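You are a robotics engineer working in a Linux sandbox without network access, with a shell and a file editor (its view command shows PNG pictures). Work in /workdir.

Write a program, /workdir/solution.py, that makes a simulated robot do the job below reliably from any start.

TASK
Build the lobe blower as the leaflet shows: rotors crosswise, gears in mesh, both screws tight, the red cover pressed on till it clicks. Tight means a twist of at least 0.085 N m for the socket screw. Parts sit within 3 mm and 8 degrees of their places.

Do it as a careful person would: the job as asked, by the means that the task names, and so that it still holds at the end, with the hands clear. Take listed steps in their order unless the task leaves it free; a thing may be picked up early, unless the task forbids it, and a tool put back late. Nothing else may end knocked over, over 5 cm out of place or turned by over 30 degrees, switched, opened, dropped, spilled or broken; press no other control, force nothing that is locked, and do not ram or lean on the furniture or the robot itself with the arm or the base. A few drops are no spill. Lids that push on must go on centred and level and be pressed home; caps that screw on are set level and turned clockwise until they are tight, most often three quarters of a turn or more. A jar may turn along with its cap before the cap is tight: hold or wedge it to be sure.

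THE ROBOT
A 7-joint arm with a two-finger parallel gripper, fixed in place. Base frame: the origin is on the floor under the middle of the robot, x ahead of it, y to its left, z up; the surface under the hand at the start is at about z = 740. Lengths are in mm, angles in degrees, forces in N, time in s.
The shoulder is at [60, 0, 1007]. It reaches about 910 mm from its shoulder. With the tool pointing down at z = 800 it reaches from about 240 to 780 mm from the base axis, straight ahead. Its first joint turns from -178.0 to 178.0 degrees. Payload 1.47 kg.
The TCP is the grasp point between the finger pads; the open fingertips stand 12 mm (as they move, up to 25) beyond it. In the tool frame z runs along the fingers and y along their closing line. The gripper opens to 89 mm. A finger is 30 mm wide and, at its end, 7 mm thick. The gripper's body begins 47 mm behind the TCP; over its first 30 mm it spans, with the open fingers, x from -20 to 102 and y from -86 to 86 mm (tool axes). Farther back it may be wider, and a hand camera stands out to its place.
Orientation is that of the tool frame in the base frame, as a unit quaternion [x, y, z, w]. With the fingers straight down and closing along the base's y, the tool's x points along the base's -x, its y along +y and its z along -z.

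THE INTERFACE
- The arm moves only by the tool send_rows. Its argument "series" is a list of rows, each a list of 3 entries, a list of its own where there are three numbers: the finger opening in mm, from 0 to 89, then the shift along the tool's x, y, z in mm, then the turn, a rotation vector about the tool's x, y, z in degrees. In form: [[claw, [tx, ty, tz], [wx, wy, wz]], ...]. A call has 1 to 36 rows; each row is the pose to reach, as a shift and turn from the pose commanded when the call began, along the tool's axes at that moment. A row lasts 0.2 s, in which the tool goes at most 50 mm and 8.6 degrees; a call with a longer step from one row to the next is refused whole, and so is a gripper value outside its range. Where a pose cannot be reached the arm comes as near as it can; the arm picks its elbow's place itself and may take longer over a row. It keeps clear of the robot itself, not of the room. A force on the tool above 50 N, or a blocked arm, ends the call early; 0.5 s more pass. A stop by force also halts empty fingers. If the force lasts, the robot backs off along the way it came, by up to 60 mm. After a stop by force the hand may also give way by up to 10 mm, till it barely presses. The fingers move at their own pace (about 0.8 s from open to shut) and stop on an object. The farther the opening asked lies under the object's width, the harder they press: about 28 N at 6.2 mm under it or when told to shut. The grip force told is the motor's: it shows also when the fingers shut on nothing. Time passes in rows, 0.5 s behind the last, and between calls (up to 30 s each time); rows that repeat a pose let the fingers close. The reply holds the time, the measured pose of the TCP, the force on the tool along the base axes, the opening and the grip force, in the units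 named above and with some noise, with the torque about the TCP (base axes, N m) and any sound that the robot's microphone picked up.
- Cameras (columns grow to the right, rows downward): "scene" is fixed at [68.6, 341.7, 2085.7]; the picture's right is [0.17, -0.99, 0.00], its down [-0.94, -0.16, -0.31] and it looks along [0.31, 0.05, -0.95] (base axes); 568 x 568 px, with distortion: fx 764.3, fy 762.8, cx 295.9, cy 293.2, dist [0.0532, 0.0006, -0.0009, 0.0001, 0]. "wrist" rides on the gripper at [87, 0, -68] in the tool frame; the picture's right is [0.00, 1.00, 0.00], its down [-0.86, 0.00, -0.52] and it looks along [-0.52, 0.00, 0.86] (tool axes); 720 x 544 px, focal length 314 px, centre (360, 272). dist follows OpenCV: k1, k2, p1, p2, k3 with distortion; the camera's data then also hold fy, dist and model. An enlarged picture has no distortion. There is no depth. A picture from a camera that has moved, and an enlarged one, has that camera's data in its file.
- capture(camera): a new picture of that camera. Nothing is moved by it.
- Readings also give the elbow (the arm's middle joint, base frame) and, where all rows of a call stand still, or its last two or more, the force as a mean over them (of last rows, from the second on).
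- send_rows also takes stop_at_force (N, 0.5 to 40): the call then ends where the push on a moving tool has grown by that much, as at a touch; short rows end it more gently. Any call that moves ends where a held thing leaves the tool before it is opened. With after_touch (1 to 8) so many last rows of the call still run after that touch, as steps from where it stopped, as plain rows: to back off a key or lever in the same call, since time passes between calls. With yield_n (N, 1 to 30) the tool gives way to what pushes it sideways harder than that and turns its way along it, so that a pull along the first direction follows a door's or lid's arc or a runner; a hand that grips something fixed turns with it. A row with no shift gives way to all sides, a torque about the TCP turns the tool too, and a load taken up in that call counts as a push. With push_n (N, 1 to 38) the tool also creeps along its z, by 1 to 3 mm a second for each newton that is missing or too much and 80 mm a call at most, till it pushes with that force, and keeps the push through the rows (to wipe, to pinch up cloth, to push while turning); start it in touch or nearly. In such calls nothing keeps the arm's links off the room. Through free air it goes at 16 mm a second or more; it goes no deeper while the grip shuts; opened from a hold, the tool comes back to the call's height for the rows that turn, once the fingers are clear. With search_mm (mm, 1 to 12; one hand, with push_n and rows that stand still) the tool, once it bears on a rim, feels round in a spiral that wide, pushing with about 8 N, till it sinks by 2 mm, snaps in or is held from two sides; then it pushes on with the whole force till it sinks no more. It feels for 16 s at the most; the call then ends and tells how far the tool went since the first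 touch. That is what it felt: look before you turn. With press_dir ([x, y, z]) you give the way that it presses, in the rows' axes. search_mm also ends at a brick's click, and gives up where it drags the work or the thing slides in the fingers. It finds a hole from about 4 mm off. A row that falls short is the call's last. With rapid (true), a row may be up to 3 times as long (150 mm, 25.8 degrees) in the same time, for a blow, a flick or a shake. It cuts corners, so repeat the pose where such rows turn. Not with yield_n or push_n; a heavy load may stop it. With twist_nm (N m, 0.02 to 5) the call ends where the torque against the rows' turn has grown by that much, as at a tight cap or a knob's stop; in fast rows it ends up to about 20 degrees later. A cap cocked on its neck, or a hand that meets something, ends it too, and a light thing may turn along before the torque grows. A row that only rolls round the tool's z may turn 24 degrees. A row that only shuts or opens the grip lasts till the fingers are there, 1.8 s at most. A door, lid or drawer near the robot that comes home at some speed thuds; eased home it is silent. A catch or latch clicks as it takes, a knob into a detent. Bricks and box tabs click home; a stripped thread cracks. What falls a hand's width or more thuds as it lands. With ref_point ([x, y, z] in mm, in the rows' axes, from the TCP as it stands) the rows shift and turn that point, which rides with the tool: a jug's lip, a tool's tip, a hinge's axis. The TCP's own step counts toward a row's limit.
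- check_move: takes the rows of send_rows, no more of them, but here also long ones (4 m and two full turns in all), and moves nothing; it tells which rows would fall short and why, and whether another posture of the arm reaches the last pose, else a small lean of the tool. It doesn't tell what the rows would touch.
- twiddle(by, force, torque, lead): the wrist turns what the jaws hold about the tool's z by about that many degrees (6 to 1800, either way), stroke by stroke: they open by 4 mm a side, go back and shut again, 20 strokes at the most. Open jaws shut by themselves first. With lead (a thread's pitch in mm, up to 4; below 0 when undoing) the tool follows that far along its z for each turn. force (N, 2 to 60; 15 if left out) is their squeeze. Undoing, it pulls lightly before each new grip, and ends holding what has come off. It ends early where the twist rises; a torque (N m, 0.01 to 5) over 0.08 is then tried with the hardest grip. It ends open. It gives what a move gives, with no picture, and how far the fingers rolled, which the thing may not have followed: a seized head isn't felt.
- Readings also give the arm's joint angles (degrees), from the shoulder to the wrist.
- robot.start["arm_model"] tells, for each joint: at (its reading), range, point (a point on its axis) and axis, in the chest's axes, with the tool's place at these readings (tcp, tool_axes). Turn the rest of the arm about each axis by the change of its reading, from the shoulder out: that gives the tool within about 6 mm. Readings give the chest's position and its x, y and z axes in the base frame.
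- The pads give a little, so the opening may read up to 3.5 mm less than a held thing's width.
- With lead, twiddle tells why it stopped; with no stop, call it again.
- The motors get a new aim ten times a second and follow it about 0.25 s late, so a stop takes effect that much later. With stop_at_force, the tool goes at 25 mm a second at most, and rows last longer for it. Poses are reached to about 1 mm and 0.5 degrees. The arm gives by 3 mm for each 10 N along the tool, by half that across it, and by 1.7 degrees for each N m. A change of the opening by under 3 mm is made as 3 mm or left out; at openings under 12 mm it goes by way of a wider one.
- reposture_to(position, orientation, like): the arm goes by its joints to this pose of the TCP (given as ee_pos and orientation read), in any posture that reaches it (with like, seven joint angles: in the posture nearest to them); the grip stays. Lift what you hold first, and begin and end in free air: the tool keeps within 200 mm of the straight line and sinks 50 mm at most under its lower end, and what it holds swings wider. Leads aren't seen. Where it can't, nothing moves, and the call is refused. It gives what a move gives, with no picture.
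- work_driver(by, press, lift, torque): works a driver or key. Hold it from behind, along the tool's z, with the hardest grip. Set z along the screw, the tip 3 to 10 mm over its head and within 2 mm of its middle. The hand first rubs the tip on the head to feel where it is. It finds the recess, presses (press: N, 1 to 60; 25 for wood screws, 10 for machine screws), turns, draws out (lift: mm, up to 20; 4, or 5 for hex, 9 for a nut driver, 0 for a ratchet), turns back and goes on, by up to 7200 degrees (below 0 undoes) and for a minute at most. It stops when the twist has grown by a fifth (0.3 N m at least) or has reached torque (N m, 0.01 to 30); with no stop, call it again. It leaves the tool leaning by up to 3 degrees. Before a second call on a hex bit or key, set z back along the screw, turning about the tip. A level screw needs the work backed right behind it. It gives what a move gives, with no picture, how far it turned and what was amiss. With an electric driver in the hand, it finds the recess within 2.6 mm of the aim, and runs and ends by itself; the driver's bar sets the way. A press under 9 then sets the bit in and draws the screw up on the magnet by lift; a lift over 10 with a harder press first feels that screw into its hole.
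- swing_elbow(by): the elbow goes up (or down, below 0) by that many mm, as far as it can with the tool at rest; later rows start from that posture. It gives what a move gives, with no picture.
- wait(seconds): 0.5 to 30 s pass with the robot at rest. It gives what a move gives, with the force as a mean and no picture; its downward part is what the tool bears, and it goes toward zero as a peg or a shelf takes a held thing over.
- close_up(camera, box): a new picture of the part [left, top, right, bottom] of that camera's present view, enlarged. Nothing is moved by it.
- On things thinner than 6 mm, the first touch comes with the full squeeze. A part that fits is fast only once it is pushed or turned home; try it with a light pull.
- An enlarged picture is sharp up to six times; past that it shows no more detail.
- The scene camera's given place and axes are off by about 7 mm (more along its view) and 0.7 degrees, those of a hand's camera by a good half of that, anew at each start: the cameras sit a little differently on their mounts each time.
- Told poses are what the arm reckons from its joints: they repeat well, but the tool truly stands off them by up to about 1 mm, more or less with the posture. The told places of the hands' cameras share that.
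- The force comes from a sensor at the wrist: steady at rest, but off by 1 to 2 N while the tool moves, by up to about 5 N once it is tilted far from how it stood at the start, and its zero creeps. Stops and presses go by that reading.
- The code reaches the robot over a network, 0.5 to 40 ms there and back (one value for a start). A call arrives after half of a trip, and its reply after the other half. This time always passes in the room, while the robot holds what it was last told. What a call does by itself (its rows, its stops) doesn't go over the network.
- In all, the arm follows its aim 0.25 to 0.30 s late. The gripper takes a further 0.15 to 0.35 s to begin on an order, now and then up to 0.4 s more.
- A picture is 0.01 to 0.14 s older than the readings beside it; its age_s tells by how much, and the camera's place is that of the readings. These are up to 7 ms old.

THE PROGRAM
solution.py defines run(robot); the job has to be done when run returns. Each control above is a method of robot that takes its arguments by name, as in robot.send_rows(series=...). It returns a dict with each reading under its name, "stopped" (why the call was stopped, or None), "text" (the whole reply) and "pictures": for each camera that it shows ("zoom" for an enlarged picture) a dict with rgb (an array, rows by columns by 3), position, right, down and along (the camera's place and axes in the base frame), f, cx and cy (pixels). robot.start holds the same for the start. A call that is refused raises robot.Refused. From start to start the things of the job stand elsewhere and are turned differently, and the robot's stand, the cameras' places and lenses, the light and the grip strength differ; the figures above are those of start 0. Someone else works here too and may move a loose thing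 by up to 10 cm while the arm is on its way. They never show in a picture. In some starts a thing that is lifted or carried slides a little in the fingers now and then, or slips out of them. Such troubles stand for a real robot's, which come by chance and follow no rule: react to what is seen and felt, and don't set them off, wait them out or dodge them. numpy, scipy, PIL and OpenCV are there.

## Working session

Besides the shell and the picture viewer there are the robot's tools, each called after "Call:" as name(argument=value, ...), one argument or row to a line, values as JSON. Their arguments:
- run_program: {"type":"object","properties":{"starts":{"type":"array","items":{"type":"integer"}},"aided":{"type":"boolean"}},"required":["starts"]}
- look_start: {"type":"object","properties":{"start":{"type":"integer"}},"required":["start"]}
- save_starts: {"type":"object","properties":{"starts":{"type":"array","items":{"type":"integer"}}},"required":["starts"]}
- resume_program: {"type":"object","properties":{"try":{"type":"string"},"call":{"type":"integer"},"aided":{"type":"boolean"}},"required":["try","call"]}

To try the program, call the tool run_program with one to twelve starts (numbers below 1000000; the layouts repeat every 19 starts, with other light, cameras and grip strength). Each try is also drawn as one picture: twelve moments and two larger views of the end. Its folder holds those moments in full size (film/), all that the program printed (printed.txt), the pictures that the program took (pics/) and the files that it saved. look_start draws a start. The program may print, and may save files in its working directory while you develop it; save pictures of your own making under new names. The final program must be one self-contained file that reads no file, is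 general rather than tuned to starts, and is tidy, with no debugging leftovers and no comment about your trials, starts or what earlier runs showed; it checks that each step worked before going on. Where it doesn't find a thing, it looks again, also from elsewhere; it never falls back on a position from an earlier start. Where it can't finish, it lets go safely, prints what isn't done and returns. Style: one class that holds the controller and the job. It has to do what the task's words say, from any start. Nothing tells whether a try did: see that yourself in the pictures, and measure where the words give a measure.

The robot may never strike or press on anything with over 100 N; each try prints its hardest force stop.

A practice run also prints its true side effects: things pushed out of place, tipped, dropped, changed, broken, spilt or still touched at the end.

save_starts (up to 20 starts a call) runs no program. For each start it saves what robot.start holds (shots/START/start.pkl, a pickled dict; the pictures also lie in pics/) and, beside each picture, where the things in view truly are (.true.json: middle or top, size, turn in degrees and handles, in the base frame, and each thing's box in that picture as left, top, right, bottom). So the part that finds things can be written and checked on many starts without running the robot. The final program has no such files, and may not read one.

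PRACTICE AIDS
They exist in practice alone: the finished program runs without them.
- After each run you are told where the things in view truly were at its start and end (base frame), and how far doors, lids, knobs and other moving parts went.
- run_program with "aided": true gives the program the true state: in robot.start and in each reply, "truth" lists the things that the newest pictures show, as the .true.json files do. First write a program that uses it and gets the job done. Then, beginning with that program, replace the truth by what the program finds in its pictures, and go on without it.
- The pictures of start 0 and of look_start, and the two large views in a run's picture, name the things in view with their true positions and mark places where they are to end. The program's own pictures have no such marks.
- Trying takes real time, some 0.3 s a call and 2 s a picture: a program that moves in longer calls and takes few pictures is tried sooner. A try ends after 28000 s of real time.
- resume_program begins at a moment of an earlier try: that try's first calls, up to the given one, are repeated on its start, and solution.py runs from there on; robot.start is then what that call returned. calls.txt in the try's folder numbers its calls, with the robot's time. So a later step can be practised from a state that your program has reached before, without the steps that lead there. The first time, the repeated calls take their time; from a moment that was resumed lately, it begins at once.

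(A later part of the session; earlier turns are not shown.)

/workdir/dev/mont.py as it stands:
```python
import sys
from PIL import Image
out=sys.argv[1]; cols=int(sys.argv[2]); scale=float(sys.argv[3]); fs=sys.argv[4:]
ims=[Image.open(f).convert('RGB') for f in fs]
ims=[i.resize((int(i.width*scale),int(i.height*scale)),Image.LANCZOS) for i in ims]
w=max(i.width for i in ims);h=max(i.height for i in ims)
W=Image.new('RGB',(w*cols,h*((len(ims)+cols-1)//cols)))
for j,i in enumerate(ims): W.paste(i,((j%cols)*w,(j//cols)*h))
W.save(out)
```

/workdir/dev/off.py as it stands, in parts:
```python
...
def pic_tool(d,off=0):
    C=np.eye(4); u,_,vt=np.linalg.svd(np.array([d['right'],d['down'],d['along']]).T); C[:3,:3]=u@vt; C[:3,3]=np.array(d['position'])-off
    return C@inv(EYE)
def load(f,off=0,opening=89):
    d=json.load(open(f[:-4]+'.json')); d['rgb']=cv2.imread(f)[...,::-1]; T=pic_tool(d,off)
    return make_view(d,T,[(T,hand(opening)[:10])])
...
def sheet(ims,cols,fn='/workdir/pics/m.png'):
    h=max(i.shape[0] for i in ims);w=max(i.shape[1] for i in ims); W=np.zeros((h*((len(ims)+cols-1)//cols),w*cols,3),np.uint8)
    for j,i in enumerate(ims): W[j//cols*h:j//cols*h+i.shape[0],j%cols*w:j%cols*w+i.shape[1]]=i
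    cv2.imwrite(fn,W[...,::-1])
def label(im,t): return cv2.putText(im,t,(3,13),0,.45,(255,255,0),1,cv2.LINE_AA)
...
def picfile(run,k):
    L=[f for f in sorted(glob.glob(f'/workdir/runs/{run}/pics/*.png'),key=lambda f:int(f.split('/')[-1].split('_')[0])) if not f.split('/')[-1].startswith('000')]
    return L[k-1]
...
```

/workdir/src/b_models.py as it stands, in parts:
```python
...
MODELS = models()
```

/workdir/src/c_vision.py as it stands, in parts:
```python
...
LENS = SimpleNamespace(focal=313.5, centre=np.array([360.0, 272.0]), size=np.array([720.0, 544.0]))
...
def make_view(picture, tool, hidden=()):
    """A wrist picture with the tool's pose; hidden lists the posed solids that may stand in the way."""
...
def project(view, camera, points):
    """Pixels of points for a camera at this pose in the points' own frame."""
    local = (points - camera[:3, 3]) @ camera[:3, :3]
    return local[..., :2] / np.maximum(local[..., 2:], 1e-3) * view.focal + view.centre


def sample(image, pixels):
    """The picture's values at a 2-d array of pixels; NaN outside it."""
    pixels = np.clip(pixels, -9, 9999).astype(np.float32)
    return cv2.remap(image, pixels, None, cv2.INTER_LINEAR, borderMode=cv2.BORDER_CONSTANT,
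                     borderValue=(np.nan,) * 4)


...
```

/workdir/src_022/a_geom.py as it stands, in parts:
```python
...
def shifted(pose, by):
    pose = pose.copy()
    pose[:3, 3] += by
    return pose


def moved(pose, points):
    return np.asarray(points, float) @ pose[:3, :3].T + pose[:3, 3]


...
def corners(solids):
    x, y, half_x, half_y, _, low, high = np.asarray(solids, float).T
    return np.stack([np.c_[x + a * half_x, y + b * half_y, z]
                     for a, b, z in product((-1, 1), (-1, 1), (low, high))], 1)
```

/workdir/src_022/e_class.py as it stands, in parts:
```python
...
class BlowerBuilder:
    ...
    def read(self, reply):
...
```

```bash
cd /workdir; cat dev/off.py dev/pv.py dev/lg.sh dev/sub.py; sed -n 1,30p dev/k1.py; ls runs | tail -12; nproc; free -g | head -2
```

```text
"""offline helpers"""
import sys,glob,json,time,pickle,os
for _f in ('a_geom','b_models','c_vision','d_search'):
    if os.path.exists(f'/workdir/src/{_f}.py'): exec(compile(open(f'/workdir/src/{_f}.py').read(),_f,'exec'))
np.set_printoptions(precision=2,suppress=True,linewidth=200)
NAMES={'blower base plate':'base','rotor casing':'casing','head plate':'head plate','sealed bearing':'bearing','dowel pin':'dowel','lobe rotor':'rotor','timing gear':'gear','socket screw':'screw','gear cover':'cover'}
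def truth_things(L):
    return [(NAMES[t['name']],flat(t['centre'][0],t['centre'][1],t['foot_top_z'][0],t['yaw'])) for t in L if t['name'] in NAMES]
def pic_tool(d,off=0):
    C=np.eye(4); u,_,vt=np.linalg.svd(np.array([d['right'],d['down'],d['along']]).T); C[:3,:3]=u@vt; C[:3,3]=np.array(d['position'])-off
    return C@inv(EYE)
def load(f,off=0,opening=89):
    d=json.load(open(f[:-4]+'.json')); d['rgb']=cv2.imread(f)[...,::-1]; T=pic_tool(d,off)
    return make_view(d,T,[(T,hand(opening)[:10])])
def rgb_of(v): return np.clip(np.exp(v.log)-20,0,255).astype(np.uint8)
def draw(v,eye,kind,pose,im=None,crop=0,reach=.7):
    im=rgb_of(v).copy() if im is None else im; t=trace(v,eye,kind,pose,reach)
    if t:
        uv=project(v,inv(pose)@v.tool@eye,t.points); ok=(abs(misses(t,eye,pose))<.4)&(t.weights>.4)
        for p,o in zip(uv,ok): cv2.circle(im,tuple(np.round(p*16).astype(int)),24,(0,255,0) if o else (255,0,255),-1,cv2.LINE_AA,4)
    if crop:
        uv=project(v,inv(pose)@v.tool@eye,corners(MODELS[kind].solids).reshape(-1,3)); c=(uv.min(0)+uv.max(0))/2; h=min(np.ptp(uv,axis=0).max()*.55+4,400)
        k=crop/(2*h); im=cv2.warpAffine(im,np.array([[k,0,crop/2-k*c[0]],[0,k,crop/2-k*c[1]]]),(crop,crop),flags=cv2.INTER_AREA)
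    return im
def sheet(ims,cols,fn='/workdir/pics/m.png'):
    h=max(i.shape[0] for i in ims);w=max(i.shape[1] for i in ims); W=np.zeros((h*((len(ims)+cols-1)//cols),w*cols,3),np.uint8)
    for j,i in enumerate(ims): W[j//cols*h:j//cols*h+i.shape[0],j%cols*w:j%cols*w+i.shape[1]]=i
    cv2.imwrite(fn,W[...,::-1])
def label(im,t): return cv2.putText(im,t,(3,13),0,.45,(255,255,0),1,cv2.LINE_AA)
def xyz(T): return np.r_[T[:3,3],yaw_of(T),tilt_of(T)]
def layout(i):
    T={}
    for f in glob.glob(f'/workdir/shots/{i}/pics/*.true.json'):
        d=json.load(open(f)); d=d if isinstance(d,list) else d['things']
        for t in d: T[(t['name'],tuple(t['centre']))]=t
    return truth_things(T.values())
def ctx(run):
    f=open(f'/workdir/runs/{run}/ctx.pkl','rb'); L=[]
    try:
        while 1: L.append(pickle.load(f))
    except EOFError: pass
    return L
def picfile(run,k):
    L=[f for f in sorted(glob.glob(f'/workdir/runs/{run}/pics/*.png'),key=lambda f:int(f.split('/')[-1].split('_')[0])) if not f.split('/')[-1].startswith('000')]
    return L[k-1]
def view_of(run,c,k=None,hide=True):
    st=c['state'][0]; d=json.load(open(picfile(run,k or c['pic'])[:-4]+'.json')); d['rgb']=cv2.imread(picfile(run,k or c['pic']))[...,::-1]
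    T=shifted(pic_tool(d),np.median(st['eye_offsets'],axis=0))
    return make_view(d,T,[(T,hand(round(min(c['opening']+1,89)))[:10])])
import sys,glob,subprocess
# pv.py cols scale run:pic,pic ...
fs=[]
for a in sys.argv[3:]:
    r,ks=a.split(':'); L=[f for f in sorted(glob.glob(f'/workdir/runs/{r}/pics/*.png'),key=lambda f:int(f.split('/')[-1].split('_')[0])) if not f.split('/')[-1].startswith('000')]
    fs+=[L[int(k)-1] for k in ks.split(',')]
subprocess.run(['python3','/workdir/dev/mont.py','/workdir/pics/m.png',sys.argv[1],sys.argv[2]]+fs)
#!/bin/bash
# usage: lg.sh run from to
awk -v a=$2 -v b=$3 '$1>=a && $1<=b' /workdir/runs/$1/log.txt | sed -e 's/stopped in row/row/; s/: the force on the tool changed by as much.*F \[/ guard F [/; s/  */ /g' | cut -c1-${4:-170}
def sub(p,*pairs):
    p='/workdir/'+p; s=open(p).read()
    for a,b in pairs:
        assert s.count(a)==1,(a,s.count(a))
        s=s.replace(a,b)
    open(p,'w').write(s)
exec(open('dev/off.py').read())
S=[]
for run,k in (('022_start8',103),('022_start2',77),('022_start2',73),('022_start4',92),('022_start14',87),('022_start3',84)):
    c=[c for c in ctx(run) if c['pic']==k and c['name']!='find'][0]; st=c['state'][0]; v=view_of(run,c)
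    p=v.tool@st['grip'] if c['name']=='measure_grip' else c['state'][1][0].pose
    if c['name']=='spot': p=align([v],st['eye'],'key',p,12,np.arange(-3,4)*2.,1.5)[1]
    S.append([v,st['eye'],p,c['name']])
def polygon(c):
    c=np.c_[c,np.zeros(len(c))]; e=np.roll(c,-1,0)-c
    return (c[:,None]+np.array([.02,.35,.65,.98])[:,None]*e[:,None]).reshape(-1,3), np.repeat(unit(np.cross(e,UP)),4,0)
def setm(hz,fy,fz,L,ch,zc,rs,zs):
    bit, sleeve, handle = disc(2.7, 0, zs), disc(rs, zs, zc-hz), block(L, 6, 4, zc-hz+1.5, zc+hz-1.5)
    half=np.array([(hz,-fy),(hz,fy),(fz,7),(-fz,7)])
    MODELS['key']=model([bit, sleeve, handle],[wall(bit, DARK, 0.4), wall(sleeve, ORANGE, .7), wall(disc(7, -L, L), ORANGE, ch, polygon(np.r_[half,-half]), frame((0, 0, zc), (0, 90, 0)))], period=180)
def ev(P,show=0):
    setm(*P); out=[]; ims=[]
    for s in S:
        v,eye,p,n=s; piv=flat(z=100)
        p,a=fit([v],eye,'key',p,(4,4,4,4,4,4) if n=='spot' else (2,.3,2,.5,4,1),(4,2,1,.7),piv); t=trace(v,eye,'key',p,1.5)
        out.append(np.mean(np.minimum(abs(misses(t,eye,p)),1.)))
        if show: s[2]=p; ims.append(draw(v,eye,'key',p,crop=430)); print(n,round(a,2),xyz(p))
    if show: sheet(ims,3)
    return np.mean(out)
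P=np.array([10,3,5,36,3.5,107,5.5,81.]); best=ev(P,1); print(best)
for it in range(4):
    for j,st in enumerate([1,.7,1,1,.7,2,.4,2]):
        for sg in (1,-1):
            while 1:
                Q=P.copy(); Q[j]+=sg*st/(1+it); e=ev(Q)
                if e<best-1e-4: best,P=e,Q
021_start5
021_start7
022_start0
022_start1
022_start12
022_start13
022_start14
022_start2
022_start3
022_start4
022_start7
022_start8
2
               total        used        free      shared  buff/cache   available
Mem:               3           0           3           0           0           3
```

```bash
cd /workdir; grep -h "spot key\|spot dowel\|spot screw" runs/022*/log.txt | head -12 | cut -c1-150; grep -c . runs/022*/log.txt
```

```text
  212  326.3    spot dowel True pic 29 [0.95] [403.69 544.49 745.54 134.8    0.29] TRUE d=[-0.7 -0.3 -0.5] dyaw=0.0 tilt=0/0.3 z=[ 5. 77.] 
  255  380.4    spot dowel True pic 34 [0.95] [375.12 572.56 745.55 134.8    0.17] TRUE d=[-0.1  0.5 -0.5] dyaw=0.0 tilt=0/0.2 z=[ 5. 77.] 
  175  267.1    spot dowel True pic 26 [0.94] [403.08 544.49 744.75 134.8    0.17] TRUE d=[-0.1 -0.4  0.3] dyaw=0.0 tilt=0/0.2 z=[ 5. 77.] 
  216  319.3    spot dowel True pic 31 [0.95] [374.99 572.92 744.74 134.8    0.07] TRUE d=[-0.   0.1  0.3] dyaw=0.0 tilt=0/0.1 z=[ 5. 77.] 
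  184  281.3    spot dowel True pic 26 [0.94] [438.39 509.36 745.03 134.8    0.29] TRUE d=[-0.3 -0.2 -0. ] dyaw=0.0 tilt=0/0.3 z=[ 5. 77.] 
  226  333.9    spot dowel True pic 31 [0.95] [410.49 537.52 745.04 134.8    0.31] TRUE d=[-0.3 -0.4 -0. ] dyaw=0.0 tilt=0/0.3 z=[ 5. 77.] 
  459  627.0    spot screw True pic 60 [0.85] [739.07 222.36 744.97 134.67   0.25] TRUE d=[-0.2  0.6 -0.5] dyaw=0.0 tilt=0/0.2 z=[ 5. 66.] 
  554  795.8    spot screw True pic 65 [0.84] [767.25 194.27 745.01 134.67   0.34] TRUE d=[-0.1 -0.3 -0.5] dyaw=0.0 tilt=0/0.3 z=[ 5. 66.] 
  672  997.1    spot key True pic 70 [0.67] [812.36 147.59 744.95  44.97   0.23]  
 4885 6700.7      spot key False pic 81 [0.22] [ 468.15  339.77  742.62 -176.37   87.6 ]  
 4887 6703.0      spot key False pic 82 [0.26] [454.55 552.39 742.62   3.75  87.6 ]  
 4903 6724.7      spot key False pic 88 [0.15] [430.99 444.61 745.02   2.2    0.  ]  
runs/022_start0/log.txt:194
runs/022_start1/log.txt:110
runs/022_start12/log.txt:3242
runs/022_start13/log.txt:544
runs/022_start14/log.txt:380
runs/022_start2/log.txt:231
runs/022_start3/log.txt:7670
runs/022_start4/log.txt:311
runs/022_start7/log.txt:451
runs/022_start8/log.txt:3412
```

```bash
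cd /workdir; grep -H "spot key True" runs/022*/log.txt | awk '{print $1,$2,$3,$4,$5,$6,$7,$8,$9,$10,$11,$12,$13,$14}' | awk -F: '!s[$1]++' | cut -c1-150; python3 dev/pv.py 3 0.7 022_start0:29,60,70 022_start7:26,31,33
```

```text
runs/022_start12/log.txt: 672 997.1 spot key True pic 70 [0.67] [812.36 147.59 744.95 44.97 0.23]
runs/022_start13/log.txt: 891 1291.6 spot key True pic 110 [0.67] [812.52 149.49 745.1 45.21 0.44]
runs/022_start14/log.txt: 697 1016.1 spot key True pic 84 [0.82] [706.39 116.7 745.24 45.08 2.36]
runs/022_start2/log.txt: 748 1076.5 spot key True pic 72 [0.79] [748.9 76.56 744.98 44.75 3.6
runs/022_start3/log.txt: 731 1070.4 spot key True pic 81 [0.72] [812.41 76.19 744.99 44.91 0.38]
runs/022_start4/log.txt: 760 1097.3 spot key True pic 88 [0.8] [ 531.85 -319.94 744.71 -0.07
runs/022_start7/log.txt: 668 986.0 spot key True pic 76 [0.88] [708.74 114.8 744.92 44.89 1.33]
runs/022_start8/log.txt: 751 1089.5 spot key True pic 82 [0.62] [776.9 182.43 745.22 45.02 0.36]Traceback (most recent call last):
  File "/workdir/dev/pv.py", line 6, in <module>
    fs+=[L[int(k)-1] for k in ks.split(',')]
         ~^^^^^^^^^^
IndexError: list index out of range
```

View /workdir/pics/m.png

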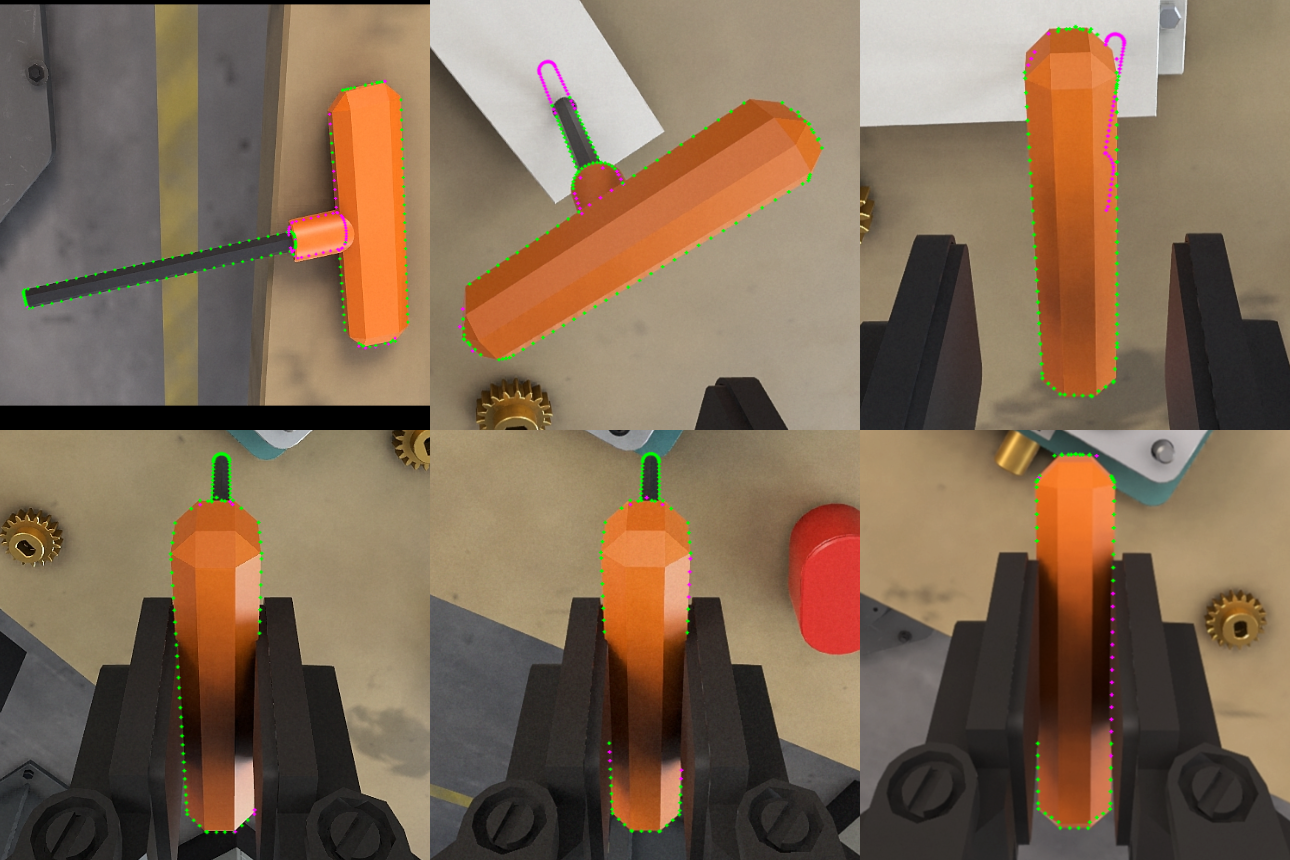

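```bash
cd /workdir; cat > dev/r1.py <<'E'
exec(open('dev/off.py').read())
ims=[]
for run,ks in (('022_start7',(9,10,76)),('022_start14',(9,10,84))):
    st=pickle.load(open(f'runs/{run}/end.pkl','rb'))
    racks=[t for t in st['things'] if 'rack' in t.kind]
    for r in racks:
        best=None
        for k in range(1,len(glob.glob(f'runs/{run}/pics/*.png'))):
            f=picfile(run,k); d=json.load(open(f[:-4]+'.json')); 
            if d['f']>330: continue
            T=shifted(pic_tool(d),np.median(st['eye_offsets'],axis=0)); c=T@st['eye']
            uv=project(LENS,c,moved(r.pose,corners(MODELS[r.kind].solids).reshape(-1,3)))
            if (uv>0).all() and (uv<(720,544)).all():
                dist=norm(c[:3,3]-r.pose[:3,3])
                if best is None or dist<best[0]: best=(dist,f,T,k)
        if best is None: continue
        d=json.load(open(best[1][:-4]+'.json')); d['rgb']=cv2.imread(best[1])[...,::-1]; v=make_view(d,best[2])
        h=MODELS[r.kind].height
        g=np.stack(np.meshgrid(np.arange(-130,130,.25),np.arange(40,-40,-.25),[h]),-1)[:,:,0]
        im=np.clip(np.exp(sample(v.log,project(v,inv(r.pose)@v.tool@st['eye'],g)))-20,0,255).astype(np.uint8)
        ims.append(label(im,f'{run} {r.kind} {best[3]} {best[0]:.0f}'))
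sheet(ims,1)
E
python3 dev/r1.py
```

```text
Traceback (most recent call last):
  File "/workdir/dev/r1.py", line 9, in <module>
    f=picfile(run,k); d=json.load(open(f[:-4]+'.json'));
  File "<string>", line 45, in picfile
IndexError: list index out of range
```

View /workdir/pics/m.png

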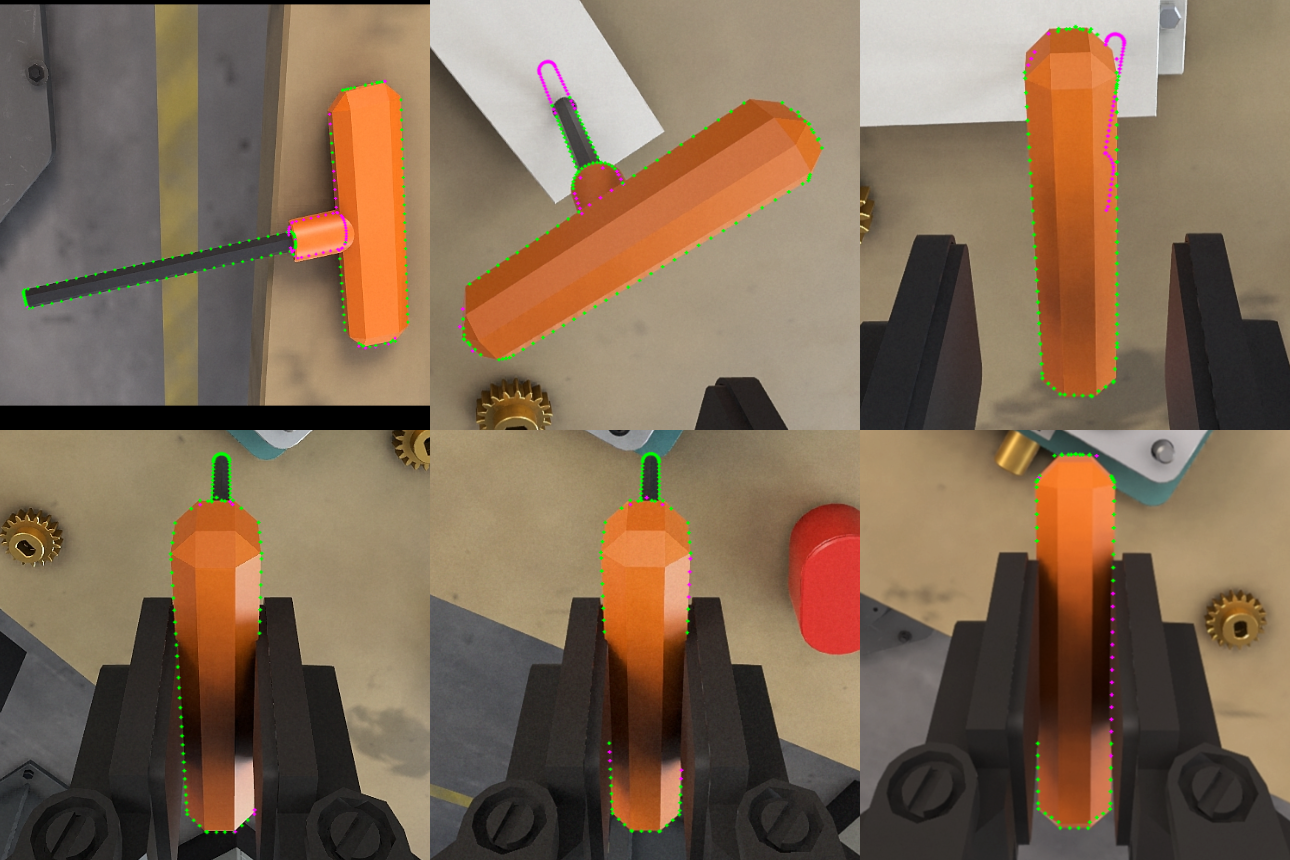

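```bash
cd /workdir; sed -i "s/for k in range(1,len(glob.glob(f'runs\/{run}\/pics\/\*.png'))):/for k in range(1,len(glob.glob(f'runs\/{run}\/pics\/*.png'))-2):/" dev/r1.py; python3 dev/r1.py && echo ok
```

```text
ok
```

View /workdir/pics/m.png

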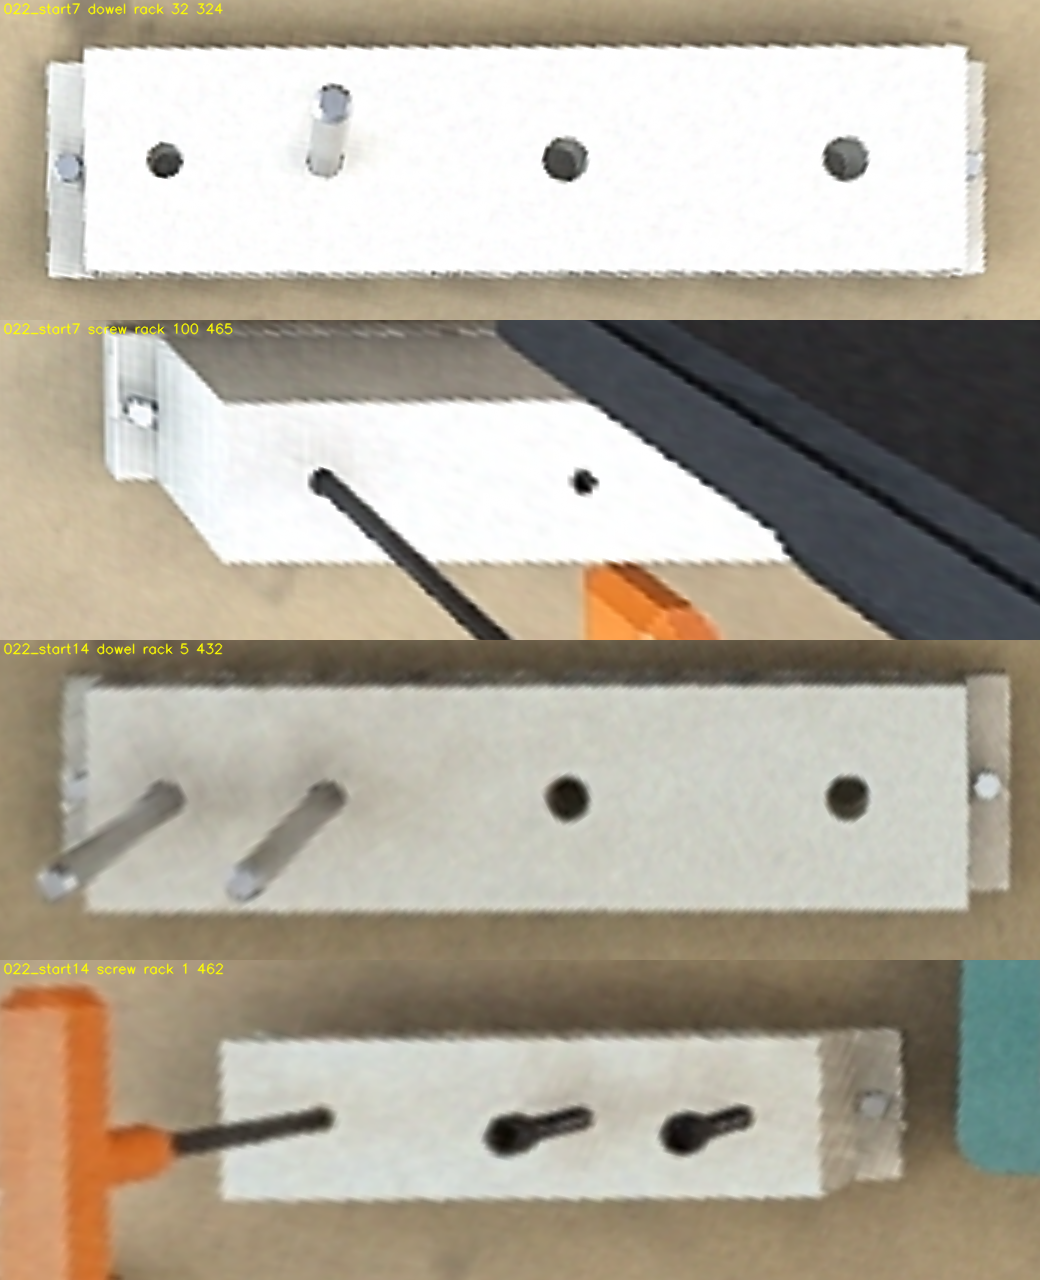

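```bash
cd /workdir; for s in 7 14; do awk '/> install/{k=$5} /> tighten/{k="key"} /> park/{k="park"} /> press_home/{k=k"+"} / press z/{printf "%s z%s s%s F%s; ", k,$5,$7,$(NF-2)} END{print ""}' runs/022_start$s/log.txt | sed 's/\]//g' | cut -c1-2600; done; grep -h "turn_key" runs/022_start7/log.txt | awk '{printf "%s:z%s,M%s ", $4,$6,$NF}' | cut -c1-900
```

```text
bearing z22.3 s-0.2 F10.1/13; bearing z21.3 s3.3 F15.4/15; bearing+ z25.4 s-0.1 F25.9/44; bearing+ z24.8 s2.3 F33.4/32; bearing z21.4 s-1.1 F10.1/13; bearing z21.1 s3.1 F/15; bearing+ z25.1 s-0.4 F19.2/44; bearing+ z24.8 s2.3 F25.3/25; dowel z22.3 s0.3 F2.5/6; dowel z9.6 s1.2 F23.5/22; dowel z22.3 s0.3 F7.5/6; dowel z9.8 s1.5 F22.8/22; casing z78.3 s-0.2 F0.1/6; casing z24.2 s1.0 F9.6/9; rotor z47.3 s-0.2 F-0.3/6; rotor z21.5 s-0.0 F-0.1/6; rotor z12.7 s1.1 F/7; rotor z47.0 s-0.5 F0.3/6; rotor z21.1 s-0.4 F0.3/6; rotor z12.6 s1.0 F8.8/7; head z100.3 s-0.2 F-0.4/6; head z81.4 s-0.1 F-0.1/6; head z77.7 s0.2 F/6; head z61.1 s0.5 F11.5/9; screw z68.4 s-0.1 F-0.1/6; screw z22.7 s1.6 F8.8/7; screw z66.8 s-1.7 F0.1/6; screw z22.6 s1.4 F7.8/7; key z76.3 s4.3 F7.1/4; key z80.0 s8.0 F5.1/4; park z31.4 s2.9 F6.8/6; park z31.2 s2.7 F8.2/6; park z31.2 s2.7 F6.6/6; park z31.1 s2.6 F7.5/6; park z31.0 s2.5 F6.6/6; park z31.0 s2.5 F7.8/6; park z31.2 s2.7 F7.6/6; park z31.0 s2.5 F8.3/6; park z30.9 s2.4 F6.2/6; park z31.2 s2.7 F7.7/6; park z31.1 s2.6 F9.1/6; park z31.1 s2.6 F6.7/6; park z28.6 s0.1 F-0.2/6; park z4.0 s0.7 F5.1/4; bearing z100.0 s-0.5 F-0.4/6; bearing z82.4 s-0.1 F/6; bearing z76.3 s0.8 F14.4/12; bearing+ z86.6 s-0.9 F18.5/44; bearing+ z86.4 s1.9 F/24; bearing z100.6 s0.1 F0.4/6; bearing z80.9 s-1.6 F0.1/6; bearing z76.2 s0.7 F/12; bearing+ z87.1 s-0.4 F18.3/44; bearing+ z86.1 s1.6 F24.7/24; gear z100.7 s0.2 F0.1/6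; gear z91.8 s-0.7 F-0.4/6; gear z86.6 s1.3 F/7; 
bearing z21.6 s-0.9 F6.7/13; bearing z18.3 s0.1 F16.9/15; bearing+ z25.1 s-0.4 F15.1/44; bearing+ z25.1 s2.6 F22.5/21; bearing z21.4 s-1.1 F10.2/13; bearing z21.4 s3.2 F15.6/15; bearing+ z25.7 s0.2 F23.1/44; bearing+ z25.3 s2.8 F29.9/29; park z2.6 s0.2 F5.1/4; park z13.2 s-0.3 F0.1/6; park z5.3 s1.8 F5.4/4; park z22.4 s0.4 F/6; park z15.5 s6.8 F22.4/22; dowel z22.2 s0.2 F5.1/6; dowel z9.5 s0.9 F23.8/22; casing z77.8 s-0.7 F0.4/6; casing z24.8 s1.3 F11.4/9; rotor z44.8 s-2.7 F-0.3/6; rotor z19.0 s-2.5 F-0.3/6; rotor z12.9 s1.1 F8.7/7; rotor z46.7 s-0.8 F0.2/6; rotor z21.2 s-0.3 F0.2/6; rotor z14.9 s3.1 F8.7/7; head z99.8 s-0.7 F0.4/6; head z81.7 s0.2 F0.1/6; head z77.3 s-0.2 F0.4/6; head z61.7 s1.3 F/9; screw z67.2 s-1.3 F0.2/6; screw z22.7 s1.1 F7.5/7; screw z65.3 s-3.2 F-0.3/6; screw z22.1 s1.0 F8.2/7; key z73.8 s1.8 F5.8/4; key z73.9 s1.9 F4.2/4; park z31.8 s3.3 F8.2/6; park z31.7 s3.2 F/6; park z31.8 s3.3 F7.1/6; park z31.7 s3.2 F6.8/6; park z31.7 s3.2 F6.4/6; park z31.6 s3.1 F6.9/6; park z31.8 s3.3 F6.9/6; park z31.8 s3.3 F7.4/6; park z31.8 s3.3 F6.2/6; park z31.7 s3.2 F7.6/6; park z31.6 s3.1 F7.1/6; park z31.7 s3.2 F/6; park z31.4 s2.9 F7.6/6; park z31.6 s3.1 F7.3/6; park z31.7 s3.2 F7.5/6; park z31.5 s3.0 F6.2/6; park z31.5 s3.0 F/6; park z31.5 s3.0 F7.4/6; park z31.6 s3.1 F8.1/6; park z31.5 s3.0 F6.9/6; park z31.6 s3.1 F8.5/6; park z31.6 s3.1 F/6; park z31.4 s2.9 F6.7/6; park z31.7 s3.2 F8.4/6; park z31.7 s3.2 F6.2/6; park z31.5 s3.0 F8.7/6; park z31.6 s3.1 F6.7/6; park z31.5 s3.0 F7.5/6; park z31.3 s2.8 F7.1/6; park z31.5 s3.0 F8.5/6; park z31.6 s3.1 F/6; park z31.3 s2.8 F7.8/6; park z31.5 s3.0 F/6; park z31.6 s3.1 F7.2/6; park z31.5 s3.0 F6.9/6; park z31.4 s2.9 F6.1/6; park z31.3 s2.8 F7.5/6; park z31.4 s2.9 F7.4/6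; park z31.3 s2.8 F6.7/6; park z31.3 s2.8 F6.6/6; park z31.5 s3.0 F6.9/6; park z31.6 s3.1 F6.6/6; park z31.2 s2.7 F7.3/6; park z31.4 s2.9 F6.9/6; park z31.4 s2.9 F/6; park z31.6 s3.1 F7.7/6; park z31.3 s2.8 F7.3/6; park z31.3 s2.8 F6.8/6; park z31.4 s2.9 F6.6/6; park z31.4 s2.9 F8.7/6; park z31.6 s3.1 F7.8/6; park z32.1 s3.6 F6.8/6; park z32.1 s3.6 F6.1/6; park z32.1 s3.6 F7.2/6; park z32.1 s3.6 F6.9/6; park z32.1 s3.6 F6.3/6; park z32.1 s3.6 F6.2/6; park z32.0 s3.5 F6.2/6; park z32.1 s3.6 F6.4/6; park z32.1 s3.6 F6.1/6; park z32.0 s3.5 F7.1/6; park z32.2 s3.7 F6.3/6; park z32.2 s3.7 F6.3/6; park z32.0 s3.5 F6.7/6; park z32.2 s3.7 F6.5/6; park z28.6 s0.1 F-0.2/6; park z5.3 s1.8 F4.7/4; bearing z100.7 s0.2 F/6; bearing z82.0 s-0.5 F0.5/6; bearing z76.1 s0.2 F/12; bearing+ z86.7 s-0.8 F29.4/44; bearing+ z86.5 s2.0 F36.8/35; bearing z100.
-7:z76.3,M0 -7:z76.2,M0 -7:z76.1,M-10 -7:z73.7,M0 -3:z73.7,M0 -3:z73.7,M50 -3:z73.7,M80 -3:z73.7,M120 -3:z73.7,M130 -3:z73.8,M160 4:z73.8,M-20 -7:z80.0,M0 -7:z80.1,M10 -7:z80.1,M10 -7:z80.0,M10 -7:z79.9,M10 -7:z77.3,M-10 -7:z77.4,M0 -7:z77.4,M110 -3:z77.3,M130 -3:z77.3,M150 4:z77.3,M0 
```

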